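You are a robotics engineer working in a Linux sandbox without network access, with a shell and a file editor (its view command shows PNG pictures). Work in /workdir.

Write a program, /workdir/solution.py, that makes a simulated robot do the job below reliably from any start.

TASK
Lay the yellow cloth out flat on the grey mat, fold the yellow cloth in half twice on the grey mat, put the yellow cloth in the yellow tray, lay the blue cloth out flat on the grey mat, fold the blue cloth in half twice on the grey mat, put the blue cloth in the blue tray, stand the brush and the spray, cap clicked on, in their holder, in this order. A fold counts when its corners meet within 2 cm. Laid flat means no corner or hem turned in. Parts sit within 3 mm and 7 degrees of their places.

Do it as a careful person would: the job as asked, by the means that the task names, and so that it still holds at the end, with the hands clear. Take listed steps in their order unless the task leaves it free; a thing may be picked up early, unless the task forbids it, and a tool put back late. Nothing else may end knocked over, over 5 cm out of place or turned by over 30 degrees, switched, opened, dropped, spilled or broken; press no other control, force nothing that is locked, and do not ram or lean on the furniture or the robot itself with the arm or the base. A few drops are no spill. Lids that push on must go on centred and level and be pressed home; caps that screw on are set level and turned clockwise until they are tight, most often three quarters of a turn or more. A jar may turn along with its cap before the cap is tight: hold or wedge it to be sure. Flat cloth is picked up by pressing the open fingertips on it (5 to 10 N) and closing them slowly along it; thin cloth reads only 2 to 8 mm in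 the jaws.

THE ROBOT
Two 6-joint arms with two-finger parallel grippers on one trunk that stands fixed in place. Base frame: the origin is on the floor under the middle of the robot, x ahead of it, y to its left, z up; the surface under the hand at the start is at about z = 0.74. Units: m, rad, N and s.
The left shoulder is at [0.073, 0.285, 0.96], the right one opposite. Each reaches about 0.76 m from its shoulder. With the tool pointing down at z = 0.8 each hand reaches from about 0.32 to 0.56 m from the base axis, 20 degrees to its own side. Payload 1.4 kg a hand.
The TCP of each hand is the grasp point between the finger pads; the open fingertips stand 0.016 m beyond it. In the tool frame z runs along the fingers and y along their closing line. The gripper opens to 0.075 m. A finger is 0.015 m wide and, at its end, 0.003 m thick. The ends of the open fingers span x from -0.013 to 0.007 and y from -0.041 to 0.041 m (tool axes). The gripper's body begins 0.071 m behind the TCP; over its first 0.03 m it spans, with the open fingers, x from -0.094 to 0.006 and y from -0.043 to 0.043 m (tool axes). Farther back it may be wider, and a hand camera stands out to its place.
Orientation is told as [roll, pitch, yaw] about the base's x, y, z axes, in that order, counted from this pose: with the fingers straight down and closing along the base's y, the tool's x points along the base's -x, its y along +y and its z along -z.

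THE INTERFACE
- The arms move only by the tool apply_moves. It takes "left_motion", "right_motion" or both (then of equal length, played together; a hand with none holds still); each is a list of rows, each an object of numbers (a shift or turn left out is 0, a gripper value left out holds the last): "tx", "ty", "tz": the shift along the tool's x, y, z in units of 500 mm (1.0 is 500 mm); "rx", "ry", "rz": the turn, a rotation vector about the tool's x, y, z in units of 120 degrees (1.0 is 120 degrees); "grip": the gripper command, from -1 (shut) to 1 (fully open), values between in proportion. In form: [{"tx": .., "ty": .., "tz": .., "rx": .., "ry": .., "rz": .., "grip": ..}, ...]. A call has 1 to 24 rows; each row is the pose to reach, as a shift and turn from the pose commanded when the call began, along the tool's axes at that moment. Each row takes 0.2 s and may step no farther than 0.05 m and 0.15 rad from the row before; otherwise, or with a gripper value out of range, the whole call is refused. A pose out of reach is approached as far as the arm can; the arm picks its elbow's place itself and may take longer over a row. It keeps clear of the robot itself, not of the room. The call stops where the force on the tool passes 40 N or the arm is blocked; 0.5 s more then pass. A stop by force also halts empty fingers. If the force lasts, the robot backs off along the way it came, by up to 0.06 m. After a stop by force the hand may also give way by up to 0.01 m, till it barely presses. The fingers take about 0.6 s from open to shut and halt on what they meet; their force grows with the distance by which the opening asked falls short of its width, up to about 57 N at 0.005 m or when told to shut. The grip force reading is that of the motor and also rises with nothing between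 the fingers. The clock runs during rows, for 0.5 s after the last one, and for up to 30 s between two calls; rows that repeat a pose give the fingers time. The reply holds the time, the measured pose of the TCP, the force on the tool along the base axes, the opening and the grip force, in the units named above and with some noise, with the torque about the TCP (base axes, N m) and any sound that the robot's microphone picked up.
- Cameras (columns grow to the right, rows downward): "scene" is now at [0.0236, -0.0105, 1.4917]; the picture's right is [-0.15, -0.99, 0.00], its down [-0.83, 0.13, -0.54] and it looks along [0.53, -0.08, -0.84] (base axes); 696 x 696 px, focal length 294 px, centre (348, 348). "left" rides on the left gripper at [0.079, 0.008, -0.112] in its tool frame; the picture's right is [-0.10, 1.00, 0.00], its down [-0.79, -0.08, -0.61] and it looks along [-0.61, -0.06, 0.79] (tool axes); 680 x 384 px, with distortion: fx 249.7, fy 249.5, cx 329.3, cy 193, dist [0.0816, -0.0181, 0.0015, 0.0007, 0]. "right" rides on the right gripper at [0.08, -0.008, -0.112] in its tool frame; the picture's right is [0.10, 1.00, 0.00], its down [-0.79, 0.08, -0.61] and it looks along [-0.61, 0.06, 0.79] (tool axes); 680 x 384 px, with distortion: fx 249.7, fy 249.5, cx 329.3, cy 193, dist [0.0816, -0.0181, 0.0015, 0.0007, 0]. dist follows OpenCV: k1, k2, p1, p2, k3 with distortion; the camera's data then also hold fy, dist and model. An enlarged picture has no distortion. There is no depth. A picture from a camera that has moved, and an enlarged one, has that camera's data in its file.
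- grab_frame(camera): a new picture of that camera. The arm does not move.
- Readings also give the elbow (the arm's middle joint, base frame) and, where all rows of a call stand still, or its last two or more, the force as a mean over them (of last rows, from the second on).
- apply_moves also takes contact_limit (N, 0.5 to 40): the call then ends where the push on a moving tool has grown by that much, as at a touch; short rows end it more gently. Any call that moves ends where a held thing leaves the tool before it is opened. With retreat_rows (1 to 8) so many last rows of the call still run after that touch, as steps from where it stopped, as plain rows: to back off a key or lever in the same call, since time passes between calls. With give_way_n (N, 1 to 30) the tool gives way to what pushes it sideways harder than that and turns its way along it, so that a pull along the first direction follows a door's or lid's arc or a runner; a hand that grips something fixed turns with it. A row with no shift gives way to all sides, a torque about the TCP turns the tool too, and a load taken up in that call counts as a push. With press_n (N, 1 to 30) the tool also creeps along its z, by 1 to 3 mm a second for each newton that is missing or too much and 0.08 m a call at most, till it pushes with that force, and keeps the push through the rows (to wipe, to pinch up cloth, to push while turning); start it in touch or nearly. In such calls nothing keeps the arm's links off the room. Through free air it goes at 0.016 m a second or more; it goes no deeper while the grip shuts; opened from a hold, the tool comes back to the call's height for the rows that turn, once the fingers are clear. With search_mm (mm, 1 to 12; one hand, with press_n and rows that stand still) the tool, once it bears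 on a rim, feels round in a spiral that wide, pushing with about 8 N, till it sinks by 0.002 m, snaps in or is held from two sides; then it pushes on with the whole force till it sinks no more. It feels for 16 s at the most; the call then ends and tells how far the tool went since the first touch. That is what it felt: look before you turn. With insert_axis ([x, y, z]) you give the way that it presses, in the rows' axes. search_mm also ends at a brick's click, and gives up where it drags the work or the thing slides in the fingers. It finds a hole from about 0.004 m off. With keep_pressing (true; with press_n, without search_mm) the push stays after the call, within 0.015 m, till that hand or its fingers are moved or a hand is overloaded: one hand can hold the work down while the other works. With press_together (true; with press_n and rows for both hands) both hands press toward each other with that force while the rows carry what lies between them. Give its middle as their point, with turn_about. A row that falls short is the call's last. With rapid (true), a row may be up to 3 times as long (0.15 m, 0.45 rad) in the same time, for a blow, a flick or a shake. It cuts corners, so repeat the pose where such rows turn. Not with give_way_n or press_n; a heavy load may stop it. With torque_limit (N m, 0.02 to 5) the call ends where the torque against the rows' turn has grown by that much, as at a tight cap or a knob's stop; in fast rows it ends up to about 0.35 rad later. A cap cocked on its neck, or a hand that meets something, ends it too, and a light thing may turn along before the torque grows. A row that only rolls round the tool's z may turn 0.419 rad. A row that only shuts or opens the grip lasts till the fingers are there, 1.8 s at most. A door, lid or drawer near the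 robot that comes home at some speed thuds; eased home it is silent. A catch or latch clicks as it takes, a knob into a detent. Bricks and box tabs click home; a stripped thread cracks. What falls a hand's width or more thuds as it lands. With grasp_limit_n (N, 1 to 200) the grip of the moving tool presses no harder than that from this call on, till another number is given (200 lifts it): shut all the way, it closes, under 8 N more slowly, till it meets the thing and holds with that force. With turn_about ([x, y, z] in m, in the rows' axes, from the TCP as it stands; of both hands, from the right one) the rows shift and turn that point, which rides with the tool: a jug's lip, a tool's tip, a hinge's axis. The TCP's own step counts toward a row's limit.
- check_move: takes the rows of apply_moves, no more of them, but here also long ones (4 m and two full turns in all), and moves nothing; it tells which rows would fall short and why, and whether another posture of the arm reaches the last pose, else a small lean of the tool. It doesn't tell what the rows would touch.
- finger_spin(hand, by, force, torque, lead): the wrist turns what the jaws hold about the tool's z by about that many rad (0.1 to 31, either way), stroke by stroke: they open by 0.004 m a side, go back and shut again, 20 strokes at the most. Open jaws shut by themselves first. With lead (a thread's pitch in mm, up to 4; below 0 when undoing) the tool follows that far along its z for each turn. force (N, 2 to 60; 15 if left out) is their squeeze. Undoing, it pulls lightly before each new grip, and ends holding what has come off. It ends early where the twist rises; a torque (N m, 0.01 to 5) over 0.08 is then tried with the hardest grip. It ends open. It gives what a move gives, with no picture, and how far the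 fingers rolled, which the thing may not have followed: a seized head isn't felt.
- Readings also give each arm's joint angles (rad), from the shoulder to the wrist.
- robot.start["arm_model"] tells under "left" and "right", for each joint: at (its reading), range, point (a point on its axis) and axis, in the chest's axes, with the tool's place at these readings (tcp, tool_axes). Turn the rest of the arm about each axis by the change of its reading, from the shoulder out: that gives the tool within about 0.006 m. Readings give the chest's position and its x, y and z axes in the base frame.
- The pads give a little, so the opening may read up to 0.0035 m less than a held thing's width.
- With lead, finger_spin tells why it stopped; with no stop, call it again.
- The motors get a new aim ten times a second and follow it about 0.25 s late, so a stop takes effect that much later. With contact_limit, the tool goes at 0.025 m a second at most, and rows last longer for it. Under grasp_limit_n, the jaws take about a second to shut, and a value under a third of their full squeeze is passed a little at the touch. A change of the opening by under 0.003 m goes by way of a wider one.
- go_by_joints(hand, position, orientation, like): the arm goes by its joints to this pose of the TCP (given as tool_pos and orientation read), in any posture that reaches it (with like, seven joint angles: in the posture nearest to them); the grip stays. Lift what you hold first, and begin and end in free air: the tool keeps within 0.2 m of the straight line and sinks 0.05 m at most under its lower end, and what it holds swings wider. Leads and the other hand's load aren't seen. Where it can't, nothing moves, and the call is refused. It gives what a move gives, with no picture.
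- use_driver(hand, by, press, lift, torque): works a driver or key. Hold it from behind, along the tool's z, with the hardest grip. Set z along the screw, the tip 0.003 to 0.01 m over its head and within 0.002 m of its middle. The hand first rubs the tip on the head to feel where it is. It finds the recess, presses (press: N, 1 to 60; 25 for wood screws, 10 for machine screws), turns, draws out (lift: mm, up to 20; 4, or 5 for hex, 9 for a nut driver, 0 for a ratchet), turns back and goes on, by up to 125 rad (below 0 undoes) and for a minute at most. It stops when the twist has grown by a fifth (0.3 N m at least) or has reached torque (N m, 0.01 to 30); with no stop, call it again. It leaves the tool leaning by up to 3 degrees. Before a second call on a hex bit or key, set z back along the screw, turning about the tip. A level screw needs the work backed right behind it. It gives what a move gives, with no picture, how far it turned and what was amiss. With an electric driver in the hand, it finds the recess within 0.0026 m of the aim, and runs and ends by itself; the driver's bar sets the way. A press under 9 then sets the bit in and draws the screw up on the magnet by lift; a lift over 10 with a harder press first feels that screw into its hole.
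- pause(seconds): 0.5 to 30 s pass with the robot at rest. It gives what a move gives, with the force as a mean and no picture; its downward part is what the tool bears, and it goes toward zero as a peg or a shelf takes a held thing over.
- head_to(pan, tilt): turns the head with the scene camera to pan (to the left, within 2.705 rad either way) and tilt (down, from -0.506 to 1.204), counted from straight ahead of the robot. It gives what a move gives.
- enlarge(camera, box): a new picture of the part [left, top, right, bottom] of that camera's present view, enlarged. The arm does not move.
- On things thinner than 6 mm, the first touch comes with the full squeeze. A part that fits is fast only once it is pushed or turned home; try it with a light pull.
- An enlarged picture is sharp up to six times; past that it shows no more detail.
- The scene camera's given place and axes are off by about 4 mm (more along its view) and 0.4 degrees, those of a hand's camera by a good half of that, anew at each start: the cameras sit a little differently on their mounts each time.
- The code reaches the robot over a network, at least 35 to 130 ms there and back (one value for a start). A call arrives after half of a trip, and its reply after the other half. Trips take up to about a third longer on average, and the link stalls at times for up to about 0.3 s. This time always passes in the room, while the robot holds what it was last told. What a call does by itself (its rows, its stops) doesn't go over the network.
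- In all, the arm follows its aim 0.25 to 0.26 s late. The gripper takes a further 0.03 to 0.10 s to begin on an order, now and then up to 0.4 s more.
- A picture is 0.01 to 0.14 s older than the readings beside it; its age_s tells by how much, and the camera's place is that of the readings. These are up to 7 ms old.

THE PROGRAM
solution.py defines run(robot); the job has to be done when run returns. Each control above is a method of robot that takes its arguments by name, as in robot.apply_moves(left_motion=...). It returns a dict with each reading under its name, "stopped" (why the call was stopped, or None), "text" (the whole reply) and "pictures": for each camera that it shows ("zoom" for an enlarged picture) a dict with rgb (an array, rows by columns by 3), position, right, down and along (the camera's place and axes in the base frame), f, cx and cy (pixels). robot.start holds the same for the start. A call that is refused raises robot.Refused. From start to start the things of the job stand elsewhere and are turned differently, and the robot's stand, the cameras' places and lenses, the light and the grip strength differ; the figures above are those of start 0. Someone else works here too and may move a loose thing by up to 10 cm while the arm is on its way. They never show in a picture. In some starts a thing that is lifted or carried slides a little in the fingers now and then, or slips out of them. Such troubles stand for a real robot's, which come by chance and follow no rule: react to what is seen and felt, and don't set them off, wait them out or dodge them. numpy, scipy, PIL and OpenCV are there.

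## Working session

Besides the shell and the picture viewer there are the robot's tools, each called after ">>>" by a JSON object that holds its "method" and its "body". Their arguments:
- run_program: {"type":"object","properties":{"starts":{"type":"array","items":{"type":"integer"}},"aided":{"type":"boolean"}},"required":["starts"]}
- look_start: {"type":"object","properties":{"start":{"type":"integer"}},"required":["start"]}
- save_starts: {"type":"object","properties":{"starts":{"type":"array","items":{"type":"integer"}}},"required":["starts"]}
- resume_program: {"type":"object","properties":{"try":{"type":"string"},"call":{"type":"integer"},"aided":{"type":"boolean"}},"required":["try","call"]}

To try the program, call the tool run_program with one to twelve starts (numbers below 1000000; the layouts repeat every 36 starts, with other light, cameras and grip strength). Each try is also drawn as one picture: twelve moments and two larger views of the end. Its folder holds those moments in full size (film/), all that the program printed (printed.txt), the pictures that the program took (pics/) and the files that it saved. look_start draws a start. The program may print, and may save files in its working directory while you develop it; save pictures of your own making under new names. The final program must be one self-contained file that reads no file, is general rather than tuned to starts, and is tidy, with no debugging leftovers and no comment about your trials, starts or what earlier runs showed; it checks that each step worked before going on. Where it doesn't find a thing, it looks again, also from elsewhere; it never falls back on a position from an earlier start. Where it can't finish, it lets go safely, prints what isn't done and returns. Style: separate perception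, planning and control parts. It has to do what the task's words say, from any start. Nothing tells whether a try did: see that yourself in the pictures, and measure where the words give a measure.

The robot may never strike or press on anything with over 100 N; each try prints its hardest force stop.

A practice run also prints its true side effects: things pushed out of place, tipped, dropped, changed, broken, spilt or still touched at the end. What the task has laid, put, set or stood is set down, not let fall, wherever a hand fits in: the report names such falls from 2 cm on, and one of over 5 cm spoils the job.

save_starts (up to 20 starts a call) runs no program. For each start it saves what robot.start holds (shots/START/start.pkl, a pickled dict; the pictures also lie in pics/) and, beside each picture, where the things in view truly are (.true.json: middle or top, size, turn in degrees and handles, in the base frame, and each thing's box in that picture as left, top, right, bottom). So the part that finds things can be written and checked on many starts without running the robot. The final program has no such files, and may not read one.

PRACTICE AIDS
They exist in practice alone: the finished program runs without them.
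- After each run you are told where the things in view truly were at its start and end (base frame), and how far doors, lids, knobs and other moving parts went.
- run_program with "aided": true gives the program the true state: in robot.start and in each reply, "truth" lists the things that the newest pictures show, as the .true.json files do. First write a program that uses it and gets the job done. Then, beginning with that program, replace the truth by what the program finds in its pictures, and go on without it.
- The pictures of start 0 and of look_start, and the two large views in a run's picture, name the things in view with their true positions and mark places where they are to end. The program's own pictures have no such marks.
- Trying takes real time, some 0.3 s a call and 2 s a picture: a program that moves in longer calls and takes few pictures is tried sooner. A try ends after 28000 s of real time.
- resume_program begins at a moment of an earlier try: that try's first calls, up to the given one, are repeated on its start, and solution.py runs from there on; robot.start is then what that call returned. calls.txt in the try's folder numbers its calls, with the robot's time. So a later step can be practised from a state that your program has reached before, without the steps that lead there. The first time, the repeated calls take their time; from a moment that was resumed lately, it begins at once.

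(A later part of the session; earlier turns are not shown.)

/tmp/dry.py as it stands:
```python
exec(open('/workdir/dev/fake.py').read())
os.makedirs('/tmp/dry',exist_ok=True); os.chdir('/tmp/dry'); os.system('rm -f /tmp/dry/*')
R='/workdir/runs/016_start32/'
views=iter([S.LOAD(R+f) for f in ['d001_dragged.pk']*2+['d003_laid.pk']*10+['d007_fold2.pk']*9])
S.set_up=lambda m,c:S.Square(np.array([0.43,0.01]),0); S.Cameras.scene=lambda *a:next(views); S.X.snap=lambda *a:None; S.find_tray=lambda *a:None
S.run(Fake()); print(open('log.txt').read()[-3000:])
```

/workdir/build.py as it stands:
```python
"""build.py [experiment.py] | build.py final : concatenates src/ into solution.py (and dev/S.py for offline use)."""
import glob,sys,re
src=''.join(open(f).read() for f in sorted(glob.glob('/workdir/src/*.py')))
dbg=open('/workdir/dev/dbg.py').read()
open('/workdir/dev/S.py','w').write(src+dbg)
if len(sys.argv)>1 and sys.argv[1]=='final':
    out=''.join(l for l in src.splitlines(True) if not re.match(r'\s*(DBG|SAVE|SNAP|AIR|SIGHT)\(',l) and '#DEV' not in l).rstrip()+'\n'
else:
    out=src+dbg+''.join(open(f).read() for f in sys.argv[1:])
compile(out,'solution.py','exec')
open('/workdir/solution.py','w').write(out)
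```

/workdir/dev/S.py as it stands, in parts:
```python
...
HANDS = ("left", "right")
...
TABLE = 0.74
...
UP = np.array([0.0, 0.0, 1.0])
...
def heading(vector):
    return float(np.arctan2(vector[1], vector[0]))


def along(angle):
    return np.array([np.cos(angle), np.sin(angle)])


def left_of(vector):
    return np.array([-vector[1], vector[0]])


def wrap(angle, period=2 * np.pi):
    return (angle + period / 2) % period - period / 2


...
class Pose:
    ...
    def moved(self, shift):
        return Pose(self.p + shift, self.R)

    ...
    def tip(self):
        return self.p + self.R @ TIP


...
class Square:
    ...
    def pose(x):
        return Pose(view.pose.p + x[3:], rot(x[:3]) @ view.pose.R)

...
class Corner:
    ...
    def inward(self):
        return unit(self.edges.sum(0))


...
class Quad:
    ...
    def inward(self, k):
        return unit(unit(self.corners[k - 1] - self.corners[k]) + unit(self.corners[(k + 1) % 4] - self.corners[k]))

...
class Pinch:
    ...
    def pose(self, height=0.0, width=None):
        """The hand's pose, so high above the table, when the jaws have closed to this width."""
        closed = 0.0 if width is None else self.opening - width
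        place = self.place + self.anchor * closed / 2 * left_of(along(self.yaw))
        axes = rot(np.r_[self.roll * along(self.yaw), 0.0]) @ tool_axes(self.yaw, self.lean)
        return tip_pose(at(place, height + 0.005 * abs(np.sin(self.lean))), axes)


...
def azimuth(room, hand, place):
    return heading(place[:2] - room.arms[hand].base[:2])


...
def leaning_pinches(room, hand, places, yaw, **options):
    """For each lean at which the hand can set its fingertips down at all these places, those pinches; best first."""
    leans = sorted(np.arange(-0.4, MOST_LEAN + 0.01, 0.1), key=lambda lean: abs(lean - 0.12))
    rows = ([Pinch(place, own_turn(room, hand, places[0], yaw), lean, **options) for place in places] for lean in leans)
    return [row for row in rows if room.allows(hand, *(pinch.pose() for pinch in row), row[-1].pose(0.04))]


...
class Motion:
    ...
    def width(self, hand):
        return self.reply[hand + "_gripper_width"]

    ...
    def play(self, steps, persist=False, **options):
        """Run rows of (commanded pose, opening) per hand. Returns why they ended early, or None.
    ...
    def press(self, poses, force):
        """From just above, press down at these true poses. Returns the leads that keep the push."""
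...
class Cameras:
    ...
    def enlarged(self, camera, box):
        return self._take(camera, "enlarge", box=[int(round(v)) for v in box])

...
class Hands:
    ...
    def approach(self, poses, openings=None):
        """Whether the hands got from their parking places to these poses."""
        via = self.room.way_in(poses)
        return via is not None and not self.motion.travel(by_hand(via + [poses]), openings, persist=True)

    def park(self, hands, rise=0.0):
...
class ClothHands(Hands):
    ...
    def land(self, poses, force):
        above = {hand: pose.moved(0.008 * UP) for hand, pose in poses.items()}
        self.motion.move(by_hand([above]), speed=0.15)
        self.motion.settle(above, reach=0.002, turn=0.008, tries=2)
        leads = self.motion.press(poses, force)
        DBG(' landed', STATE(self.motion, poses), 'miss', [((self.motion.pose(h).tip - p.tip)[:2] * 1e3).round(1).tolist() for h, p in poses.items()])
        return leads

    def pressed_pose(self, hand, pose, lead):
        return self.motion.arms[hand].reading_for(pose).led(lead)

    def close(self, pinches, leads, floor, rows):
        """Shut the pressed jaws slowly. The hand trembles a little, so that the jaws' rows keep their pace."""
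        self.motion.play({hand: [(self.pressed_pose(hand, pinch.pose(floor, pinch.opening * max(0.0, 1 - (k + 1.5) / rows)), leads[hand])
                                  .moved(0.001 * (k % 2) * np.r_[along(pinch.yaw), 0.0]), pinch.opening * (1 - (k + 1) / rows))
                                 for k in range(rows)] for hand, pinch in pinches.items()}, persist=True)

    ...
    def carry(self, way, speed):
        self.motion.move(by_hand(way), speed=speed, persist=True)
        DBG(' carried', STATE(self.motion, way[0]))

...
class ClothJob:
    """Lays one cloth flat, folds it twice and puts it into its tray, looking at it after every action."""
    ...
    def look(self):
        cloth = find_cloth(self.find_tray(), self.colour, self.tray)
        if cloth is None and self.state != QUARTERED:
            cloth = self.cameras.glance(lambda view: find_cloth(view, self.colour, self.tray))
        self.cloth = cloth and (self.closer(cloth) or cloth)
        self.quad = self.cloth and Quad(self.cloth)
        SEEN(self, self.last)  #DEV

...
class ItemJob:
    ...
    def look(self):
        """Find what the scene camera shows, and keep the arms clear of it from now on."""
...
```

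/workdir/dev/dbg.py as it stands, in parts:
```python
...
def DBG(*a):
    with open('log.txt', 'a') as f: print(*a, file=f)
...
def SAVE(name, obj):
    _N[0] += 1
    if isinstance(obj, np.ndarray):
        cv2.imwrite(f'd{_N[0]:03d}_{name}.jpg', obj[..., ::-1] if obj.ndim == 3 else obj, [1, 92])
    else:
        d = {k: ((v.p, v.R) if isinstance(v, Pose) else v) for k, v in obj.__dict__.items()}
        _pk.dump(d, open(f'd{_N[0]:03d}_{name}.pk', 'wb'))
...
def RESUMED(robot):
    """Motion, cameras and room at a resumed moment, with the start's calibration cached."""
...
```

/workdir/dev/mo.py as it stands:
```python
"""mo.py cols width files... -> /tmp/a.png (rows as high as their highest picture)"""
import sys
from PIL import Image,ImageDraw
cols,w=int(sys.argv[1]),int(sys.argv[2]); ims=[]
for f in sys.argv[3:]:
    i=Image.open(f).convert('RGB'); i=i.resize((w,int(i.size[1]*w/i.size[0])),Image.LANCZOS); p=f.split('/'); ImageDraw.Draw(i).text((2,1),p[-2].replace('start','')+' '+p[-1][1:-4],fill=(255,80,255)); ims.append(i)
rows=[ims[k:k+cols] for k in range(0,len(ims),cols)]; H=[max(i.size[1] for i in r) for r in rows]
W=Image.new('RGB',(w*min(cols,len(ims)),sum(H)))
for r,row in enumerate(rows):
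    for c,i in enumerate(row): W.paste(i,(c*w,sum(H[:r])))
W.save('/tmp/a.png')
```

View /tmp/a.png

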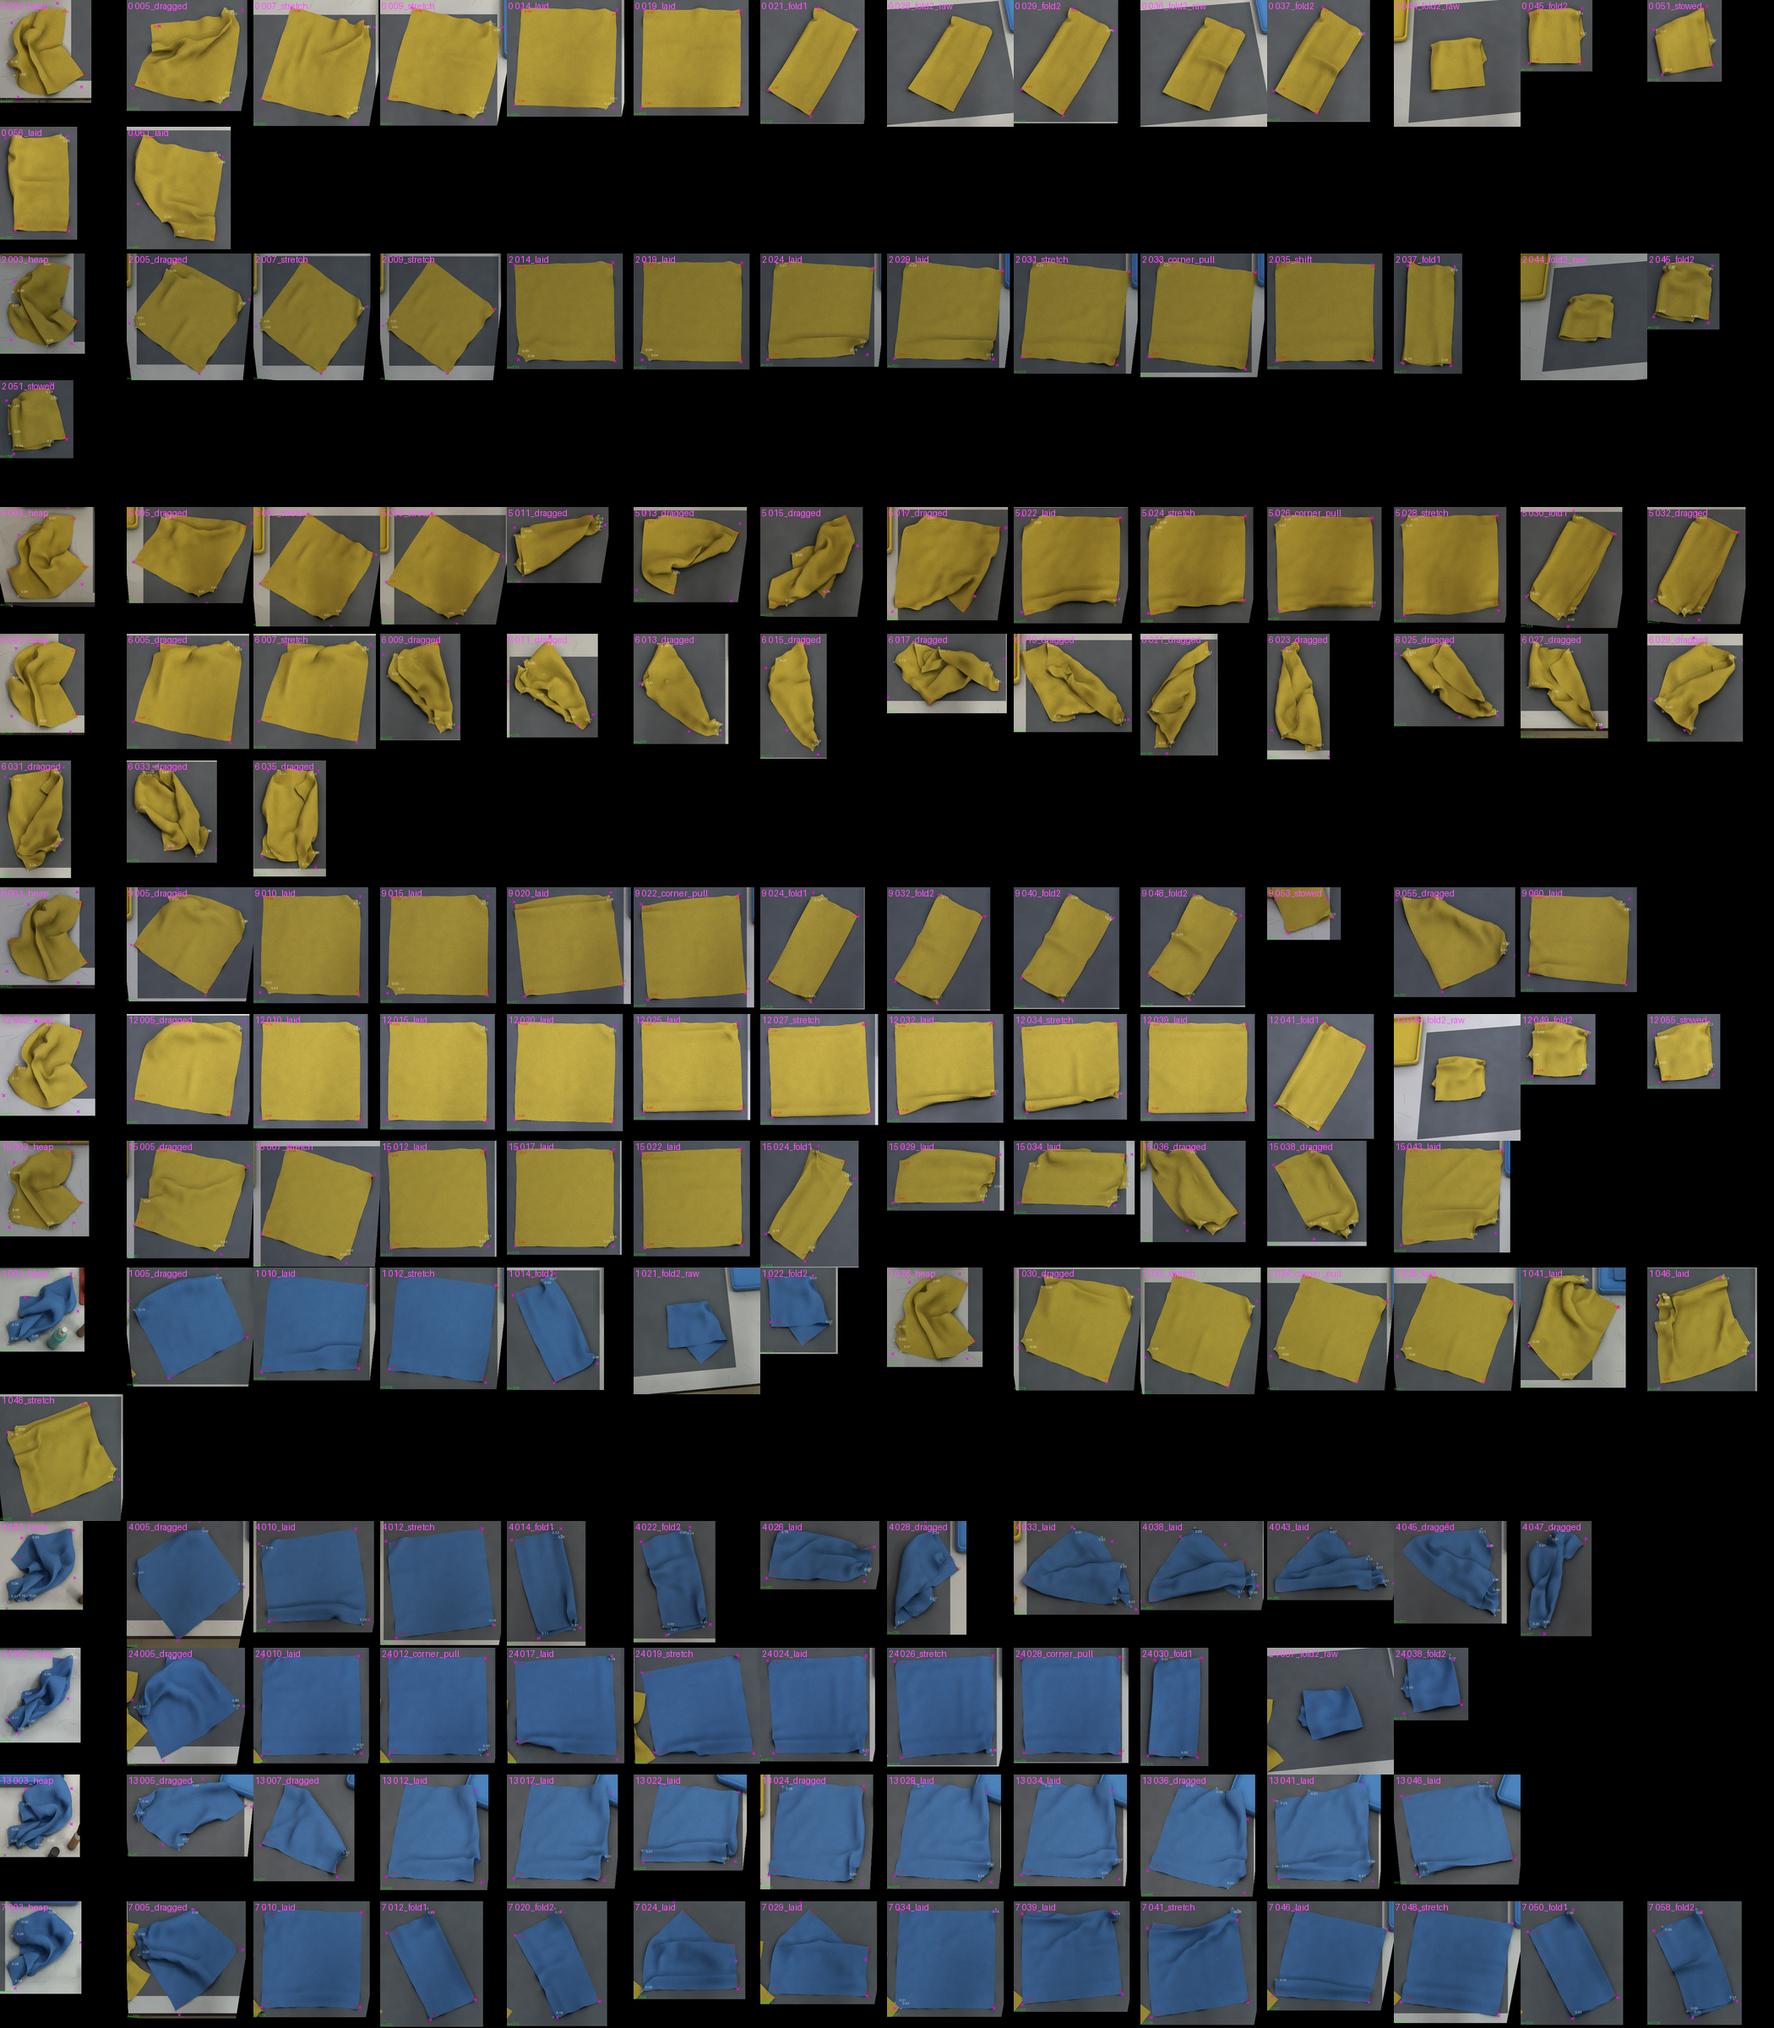

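```bash
cd /workdir && cat >> dev/dbg.py <<'EOF'
def ZOOM(H, h, label, box=(215, 60, 455, 196), size=(420, 238)):
    im = cv2.resize(H.cameras.enlarged(h, box).rgb, size, interpolation=cv2.INTER_AREA); im = np.clip(im.astype(np.float32) ** 0.8 * 3.3, 0, 255).astype(np.uint8)[::-1, ::-1].copy()
    cv2.putText(im, f'{h[0]} {label} z={(H.motion.pose(h).tip[2]-TABLE)*1e3:.0f} w={H.motion.width(h)*1e3:.1f}', (3, size[1] - 8), 0, 0.55, (255, 0, 255), 2); return im
def SHEET(name, ims, cols=4):
    ims = ims + [ims[0] * 0] * (-len(ims) % cols); SAVE(name, np.vstack([np.hstack(ims[k:k + cols]) for k in range(0, len(ims), cols)]))
EOF
cat > dev/e17.py <<'EOF'
def DEV_HOOK(job): pass
def run(robot):
    try:
        m, c, room = RESUMED(robot)
        job = ClothJob(m, c, room, 'yellow', 1); job.look(); H = job.hands; q = job.quad
        k = int(q.corner_gaps.argmax()); corner, inward = q.corners[k], q.inward(k); DBG(corner, inward)
        opening = 0.05; place = corner + (0.04 + opening / 2) * inward
        opts = []
        for h in HANDS:
            for yaw in heading(inward) + np.array([1, -1]) * np.pi / 2:
                opts += [(abs(wrap(yaw - azimuth(room, h, place))) + 2 * abs(p.lean - 0.1), h, p) for p, in leaning_pinches(room, h, [place], yaw, opening=opening, anchor=np.sign(left_of(along(yaw)) @ inward))]
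        _, h, p = min(opts, key=lambda o: o[0]); DBG(h, p); pinches = {h: p}; u = np.r_[inward, 0.0]
        H.approach({h: p.pose(0.04)}, {h: opening})
        leads = H.land({h: p.pose(0.001)}, 7); ims = [ZOOM(H, h, 'landed')]
        H.close(pinches, leads, 0.001, 8); ims.append(ZOOM(H, h, 'closed'))
        base = p.pose(0.001, 0.0)
        for z, d in ((0.025, 0.0), (0.05, 0.0), (0.034, 0.015), (0.02, 0.03), (0.006, 0.04)):
            H.carry([{h: base.moved(z * UP + d * u)}], 0.1); ims.append(ZOOM(H, h, f'd{d}'))
        down = base.moved(0.04 * u); leads = m.press({h: down}, 4.0)
        m.play({h: [(H.pressed_pose(h, p.pose(0.001, opening * min(1, (j + 1) / 8)).moved(0.04 * u * min(1, max(0, (12 - j) / 5))), leads[h]), opening * min(1, (j + 1) / 8)) for j in range(13)]}, persist=True)
        ims.append(ZOOM(H, h, 'spread')); SHEET('cure', ims)
        H.park([h], 0.04); job.look()
    except Exception:
        import traceback; DBG(traceback.format_exc())
EOF
python3 build.py dev/e17.py
```

```text
(no output)
```

>>> {"method": "resume_program", "body": {"try": "024_start0", "call": 123}}

```text
start 0: the program ran to its end; ended at 187 s after 32 calls; force stops 0; side effects: none; picture: runs/030_start0/film.png
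truly, at the start (base frame, m): yellow cloth middle [0.34, 0.263, 0.753]; grey mat top [0.433, 0.01, 0.74], turned -90.0 degrees; yellow tray top [0.573, 0.282, 0.744], turned -90.0 degrees; blue cloth middle [0.4, -0.291, 0.752]; blue tray top [0.573, -0.262, 0.744], turned -90.0 degrees; screen spray middle [0.371, -0.538, 0.786], turned -27.0 degrees; dust brush middle [0.495, -0.501, 0.787], turned 123.0 degrees; spray cap middle [0.325, -0.314, 0.754], turned 64.0 degrees; parcel box right front ear middle [0.297, -0.701, 0.741], turned to -0.0 degrees (shut 90.0, open 0.0); parcel box inner wall middle [0.418, -0.648, 0.741], turned to -0.0 degrees (shut 90.0, open 0.0); mended phone middle [0.468, -0.565, 0.748], turned -174.0 degrees; parcel box wall top middle [0.418, -0.675, 0.741], turned to -0.0 degrees (shut 90.0, open 0.0); parcel box front wall middle [0.418, -0.703, 0.741], turned to -0.0 degrees (shut 90.0, open 0.0); parcel box right side middle [0.297, -0.793, 0.741], turned to 0.0 degrees (shut 90.0, open 0.0); parcel box middle [0.418, -0.793, 0.741], turned -180.0 degrees
truly, at the end (base frame, m): yellow cloth middle [0.384, -0.046, 0.743]; grey mat top [0.433, 0.01, 0.74], turned -90.0 degrees; yellow tray top [0.573, 0.282, 0.744], turned -90.0 degrees; blue cloth middle [0.4, -0.291, 0.752]; blue tray top [0.573, -0.262, 0.744], turned -90.0 degrees; screen spray middle [0.371, -0.538, 0.786], turned -27.0 degrees; dust brush middle [0.495, -0.501, 0.787], turned 123.0 degrees; spray cap middle [0.325, -0.314, 0.754], turned 64.0 degrees
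truly, parts that move: parcel box right front ear turns from 90 (shut) to 0 (open) degrees: -0 at the start, -0 to -0 on the way, -0 at the end; parcel box inner wall turns from 90 (shut) to 0 (open) degrees: -0 at the start, -0 to -0 on the way, -0 at the end; parcel box wall top turns from 90 (shut) to 0 (open) degrees: -0 at the start, -0 to -0 on the way, -0 at the end; parcel box front wall turns from 90 (shut) to 0 (open) degrees: -0 at the start, -0 to -0 on the way, -0 at the end; parcel box right side turns from 90 (shut) to 0 (open) degrees: 0 at the start, 0 to 0 on the way, 0 at the end
```

```bash
cd /workdir; d=$(ls -d runs/* | tail -1); cat $d/log.txt; python3 dev/mo.py 2 500 $d/d*_heap.jpg; cp /tmp/a.png /tmp/b.png; python3 dev/mo.py 1 1600 $d/d*_cure.jpg; python3 -c "
from PIL import Image
a,b=Image.open('/tmp/a.png'),Image.open('/tmp/b.png'); W=Image.new('RGB',(1600,a.size[1]+b.size[1])); W.paste(a,(0,0)); W.paste(b,(0,a.size[1])); W.save('/tmp/a.png')"
```

```text
/workdir/runs/030_start0 Square(middle=array([0.4346, 0.0114]), yaw=0.0) [#5 t=161.7 real=7]
SEEN yellow heap d002 A=628 len [252, 254, 242, 255] cgap [14, 3, 2, 1] hgap 6 tips [0.0, 1.0, 1.0, 0.9] over -31 [#7 t=161.7 real=11]
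[ 0.3105 -0.1222] [0.7168 0.6972]
left Pinch(place=array([ 0.357 , -0.0769]), yaw=np.float64(-0.7992632276955308), lean=np.float64(0.09999999999999987), opening=0.05, anchor=np.float64(1.0), roll=0.0)
 landed l [ 0.358 -0.078] z=1.2 tilt=-0.2 w=49.6 g=0 F=[-1.  1.  6.] t=169.5 #12 miss [[0.6, -0.7]]
 carried l [ 0.372 -0.057] z=19.8 tilt=-0.2 w=1.6 g=57 F=[-2.  2. -2.] t=173.1 #16
 carried l [ 0.373 -0.059] z=46.9 tilt=-0.3 w=1.6 g=57 F=[-0.  2. -2.] t=174.2 #18
 carried l [ 0.385 -0.05 ] z=35.4 tilt=-0.1 w=1.6 g=57 F=[-2.  2.  0.] t=175.3 #20
 carried l [ 0.397 -0.039] z=22.9 tilt=-0.0 w=1.6 g=57 F=[-0. -0.  2.] t=176.2 #22
 carried l [ 0.404 -0.032] z=9.3 tilt=0.1 w=1.6 g=57 F=[-1.  0.  2.] t=177.1 #24
SEEN yellow heap d005 A=487 len [262, 249, 262, 249] cgap [99, 10, 16, 2] hgap 72 tips [0.0, 1.0, 1.0, 0.9] over 18 [#32 t=186.3 real=101]
```

View /tmp/a.png

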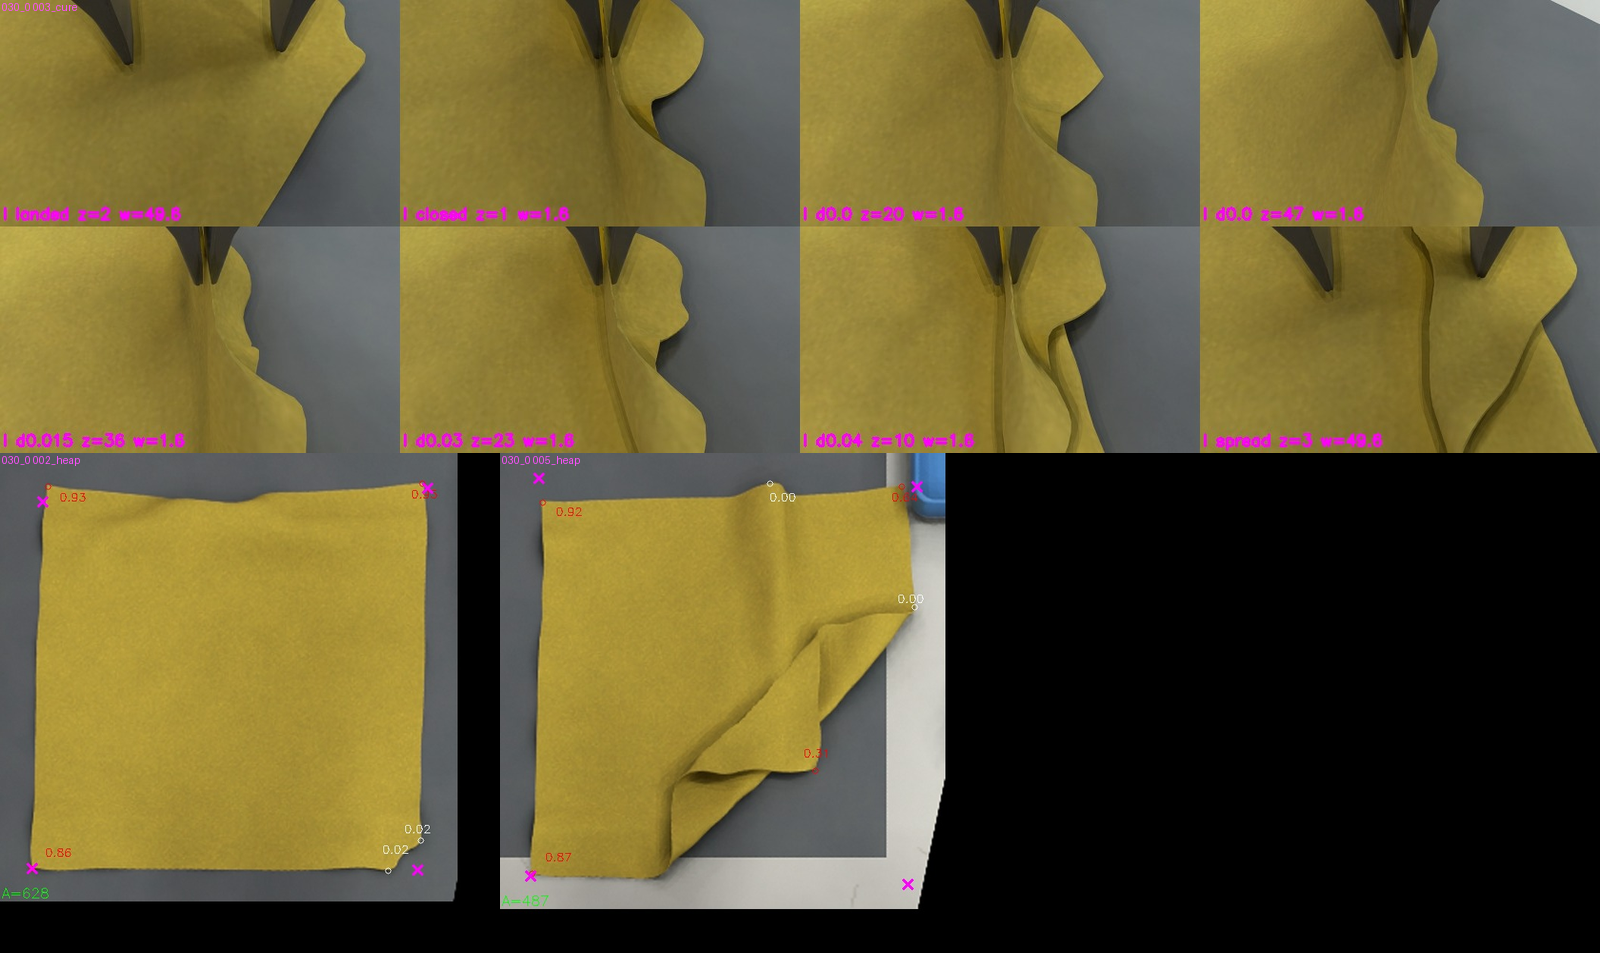

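```bash
cd /workdir && grep -h -B1 '   !' runs/024_start*/log.txt runs/027*/log.txt runs/028*/log.txt | grep -v '^--' | cut -c1-330 | grep -v 'left the tool' | grep -A0 '   !' | sed 's/^ *! [0-9]* //' | cut -c1-260 | sort | uniq -c | sort -rn | head -40; grep -c 'left the tool' runs/024_start*/log.txt
```

```text
      9 --
      1 apply_moves stopped in row 7 (left hand): the force on the tool passed its limit at 41 N (the readings are from after the stop); the commanded pose is now the measured one []
      1 apply_moves stopped in row 5 (left hand): the force on the tool passed its limit at 45 N (the readings are from after the stop); the commanded pose is now the measured one []
      1 apply_moves stopped in row 13 (left hand): the arm was blocked; the commanded pose is now the measured one []
      1 apply_moves stopped in row 12 (left hand): the force on the tool passed its limit at 40 N (the readings are from after the stop); the commanded pose is now the measured one []
      1 apply_moves stopped in row 1 (left hand): the arm was blocked; the commanded pose is now the measured one []
      1 apply_moves stopped in row 1 (left hand): the arm was blocked (arm near the other arm); the commanded pose is now the measured one []
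      1 apply_moves right hand out of reach, approached as far as the arm can row 2 (row 2: the arm would meet the other arm; short by 0.013 m and 0.035 rad) []
      1 apply_moves left hand out of reach, approached as far as the arm can row 13 (row 13: the arm would meet the other arm; short by 0.007 m and 0.0 rad) []
      1 apply_moves left hand out of reach, approached as far as the arm can row 1 (row 1: the arm would meet the other arm; short by 0.015 m and 0.0 rad) []
      1 apply_moves left hand out of reach, approached as far as the arm can row 1 (row 1: the arm would meet the other arm; short by 0.011 m and 0.017 rad) []
      1 apply_moves left hand out of reach, approached as far as the arm can row 1 (row 1: the arm would meet the other arm; short by 0.003 m and 0.0 rad) []
      1 apply_moves left hand out of reach, approached as far as the arm can row 1 (row 1: the arm can't take that pose from this posture; short by 0.0 m and 0.07 rad) []
      1 apply_moves left hand out of reach, approached as far as the arm can row 1 (row 1: the arm can't take that pose from this posture; short by 0.0 m and 0.052 rad) []
runs/024_start0/log.txt:4
runs/024_start1/log.txt:0
runs/024_start12/log.txt:0
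runs/024_start13/log.txt:0
runs/024_start15/log.txt:0
runs/024_start2/log.txt:0
runs/024_start24/log.txt:1
runs/024_start4/log.txt:2
runs/024_start5/log.txt:1
runs/024_start6/log.txt:0
runs/024_start7/log.txt:0
runs/024_start9/log.txt:0
```

```bash
cd /workdir && cat dev/t_plan.py dev/dry.py | head -120; head -c 600 runs/024_start13/calls.txt
```

```text
"""Plans on saved cloth views: feasibility and CPU time."""
import sys,glob,re,pickle,time,os
sys.path.insert(0,'/workdir/dev'); import S; from S import *
os.chdir('/tmp')
for f in sorted(glob.glob('/workdir/runs/021_*/d*.pk')):
    name=f.split('_')[-1][:-3]
    if name not in sys.argv[1].split(','): continue
    log=open(os.path.dirname(f)+'/log.txt').read(); mid=[float(x) for x in re.search(r'array\(\[(.*?)\]',log).group(1).split(',')]
    no=int(f.split('start')[1].split('/')[0]); col='blue' if no in (1,4,24) else 'yellow'; side=1 if col=='yellow' else -1
    mat=Square(np.array(mid),0.0); room=Room({h:Arm(h) for h in HANDS},mat); tray=Square(mat.place([0.14,0.272*side]),0.0); room.things['t']=rim_balls(tray)
    cl=find_cloth(LOAD(f),col,tray); q=Quad(cl); t=time.time(); out=[]
    if name=='heap': p=plan_opening_drag(room,cl,[],DRAG_HEIGHT,[]); out+=[p and list(p.pinches)]; p=plan_opening_drag(room,cl,[],0.27,[]); out+=[bool(p)]
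    elif name=='fold1':
        k=q.facing(along(1.05*side)); p=plan_second_fold(room,q.midpoints[k],q.midpoints[k-2],side); out+=[p and (p.onward.round(1),[round(x.lean,1) for x in p.pinches.values()])]
    elif name=='fold2':
        k=int(np.argmax(q.corners@[1,side])); out+=[bool(plan_stow(room,'left',q.corners[k],q.inward(k),tray))]
    else:
        out+=[int(shows_all_corners(cl,q)),int(is_flat(cl,q))]
        if shows_all_corners(cl,q): p=plan_stretch(room,cl,q); out+=['st',p and [(x.place-mat.middle).round(2).tolist() for x in p.pinches.values()]]
        if cl.area>0.059: p=plan_first_fold(room,q,side); out+=['f1',p and np.degrees(heading(p.onward)).round(),'sh',bool(plan_shift(room,cl,q))]
        for h in sorted(cl.hems(),key=lambda h:-h.score)[:2]: p=plan_hang(room,cl,h); out+=[round(h.score,1),p and (round(float(p[0]),1),int(p[1].onward[0]),p[1].ramp)]
    print(no,mid,f.split('/')[-1][:9],round(cl.area*1e4),*out,f'{time.time()-t:.1f}s')
"""Dry run of the cloth job on saved views: only catches coding errors."""
exec(open('/workdir/dev/fake.py').read())
d='/tmp/dry_start0'; os.makedirs(d,exist_ok=True); os.chdir(d); os.system(f'rm -f {d}/*')
R='/workdir/runs/021_start'
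seq=iter([R+x for x in ('0/d001_heap.pk','0/d004_dragged.pk','12/d018_laid.pk','12/d022_stretched.pk','7/d007_dragged.pk','6/d011_laid.pk','15/d027_fold1.pk','7/d023_fold2.pk')])
state={'v':None}
mat=S.Square(np.array([0.45,0.03]),0.0)
def su(m,c): m.truth={}; return mat
S.set_up=su; S.Cameras.whole=lambda *a:None; S.SNAP=lambda *a:None; S.ItemJob.look=lambda s:None
S.Cameras.scene=lambda *a:state['v']
def ft(s): s.tray=S.Square(mat.place([0.14,0.272*s.side]),0.0); return state['v']
S.ClothJob.find_tray=ft; look=S.ClothJob.look
def lk(s): state['v']=S.LOAD(next(seq)); look(s)
S.ClothJob.look=lk; S.LIMIT=1000
S.run(Fake()); os.system("grep -vE '^ (landed|closed|pressed|spread|carried|top|swept|undist)' log.txt | cut -c1-200 | tail -50")
1 2.2 s apply_moves
2 3.4 s head_to
3 3.5 s grab_frame
4 3.6 s enlarge
5 4.1 s enlarge
6 5.7 s apply_moves
7 5.8 s grab_frame
8 8.1 s apply_moves
9 8.2 s grab_frame
10 10.0 s apply_moves
11 10.1 s grab_frame
12 12.3 s apply_moves
13 12.3 s grab_frame
14 14.8 s apply_moves
15 14.9 s grab_frame
16 16.9 s apply_moves
17 16.9 s grab_frame
18 18.9 s apply_moves
19 19.0 s grab_frame
20 21.5 s apply_moves
21 21.6 s enlarge
22 24.5 s apply_moves
23 24.5 s grab_frame
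24 27.1 s apply_moves
25 27.1 s grab_frame
26 29.1 s apply_moves
27 29.2 s grab_frame
28 31.5 s apply_moves
29 31.5 s grab_frame
30 33.6 
```

```bash
cd /workdir && for s in 13 1 15 7 24 4; do echo "== $s"; grep -B2 -A1 -E 'passed its limit|blocked|out of reach' runs/024_start$s/log.txt | cut -c1-215; done | head -70
```

```text
== 13
 drag left [0.626 0.132] [0.649 0.23  0.752] 6
 undisturbed True
   ! 205 apply_moves stopped in row 7 (left hand): the force on the tool passed its limit at 41 N (the readings are from after the stop); the commanded pose is now the measured one []
 landed l [0.538 0.165] z=-2.4 tilt=-6.1 w=40.4 g=0 F=[-8.  3.  2.] t=271.4 #205 miss [[-88.2, 32.6]]
   ! 206 apply_moves stopped in row 5 (left hand): the force on the tool passed its limit at 45 N (the readings are from after the stop); the commanded pose is now the measured one []
 closed l [0.532 0.168] z=-3.3 tilt=-5.8 w=34.5 g=0 F=[ 4. -0.  2.] t=272.9 #206
== 1
 hem [[0.311, 0.03], [0.54, -0.053]] 1.0 inf None
 hem [[0.54, -0.053], [0.618, 0.183]] 0.85 1.04 (np.float64(1.0), 1.0)
   ! 189 apply_moves stopped in row 12 (left hand): the force on the tool passed its limit at 40 N (the readings are from after the stop); the commanded pose is now the measured one []
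SEEN yellow laid d036 A=611 len [246, 244, 248, 253] cgap [2, 3, 2, 21] hgap 4 tips [1.0, 0.4, 0.9, 0.0] over 22 [#194 t=255.3 real=772]
--
 closed l [0.576 0.197] z=-3.4 tilt=-4.7 w=0.0 g=46 F=[-2. -0. 25.] | r [ 0.515 -0.034] z=-0.3 tilt=0.1 w=2.2 g=10 F=[ 4.  2. 10.] t=268.3 #201
 landed l [0.563 0.205] z=-5.5 tilt=-7.2 w=43.7 g=0 F=[ 2. -3. 29.] t=274.8 #206 miss [[-24.6, 23.5]]
   ! 207 apply_moves stopped in row 1 (left hand): the arm was blocked; the commanded pose is now the measured one []
 closed l [0.567 0.212] z=5.7 tilt=-7.3 w=38.7 g=0 F=[ 3. -2.  2.] t=275.6 #207
== 15
== 7
 carried l [0.538 0.113] z=27.4 tilt=0.1 w=2.2 g=7 F=[-12.   2.   1.] | r [ 0.541 -0.116] z=28.2 tilt=-0.3 w=2.0 g=59 F=[-11.  -3.   0.] t=264.6 #201
 pressed l [0.528 0.115] z=3.7 tilt=-0.6 w=2.1 g=7 F=[-7.  1.  7.] | r [ 0.528 -0.114] z=1.4 tilt=0.0 w=2.0 g=59 F=[2. 0. 3.] t=269.4 #208
   ! 209 apply_moves stopped in row 13 (left hand): the arm was blocked; the commanded pose is now the measured one []
 spread l [0.545 0.103] z=5.6 tilt=-8.3 w=43.6 g=0 F=[ 8. -1.  1.] | r [ 0.56  -0.109] z=3.0 tilt=4.9 w=44.3 g=0 F=[7. 2. 4.] t=273.0 #209
== 24
SEEN blue laid d017 A=611 len [264, 271, 253, 207] cgap [1, 12, 3, 1] hgap 8 tips [0.9, 1.0, 0.5, 1.0] over -27 [#112 t=141.6 real=412]
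STATE 0
   ! 113 apply_moves left hand out of reach, approached as far as the arm can row 13 (row 13: the arm would meet the other arm; short by 0.007 m and 0.0 rad) []
   ! 114 apply_moves left hand out of reach, approached as far as the arm can row 1 (row 1: the arm would meet the other arm; short by 0.011 m and 0.017 rad) []
 undisturbed True
   ! 116 apply_moves left hand out of reach, approached as far as the arm can row 1 (row 1: the arm would meet the other arm; short by 0.015 m and 0.0 rad) []
   ! 118 apply_moves stopped in row 1 (left hand): the arm was blocked (arm near the other arm); the commanded pose is now the measured one []
   ! 119 apply_moves left hand out of reach, approached as far as the arm can row 1 (row 1: the arm would meet the other arm; short by 0.003 m and 0.0 rad) []
 landed l [0.651 0.111] z=17.1 tilt=0.1 w=0.1 g=43 F=[-5.  2.  3.] | r [0.448 0.112] z=7.7 tilt=0.0 w=0.1 g=41 F=[-2. -1.  2.] t=150.5 #119 miss [[4.4, -1.5], [0.6, 1.1]]
== 4
```

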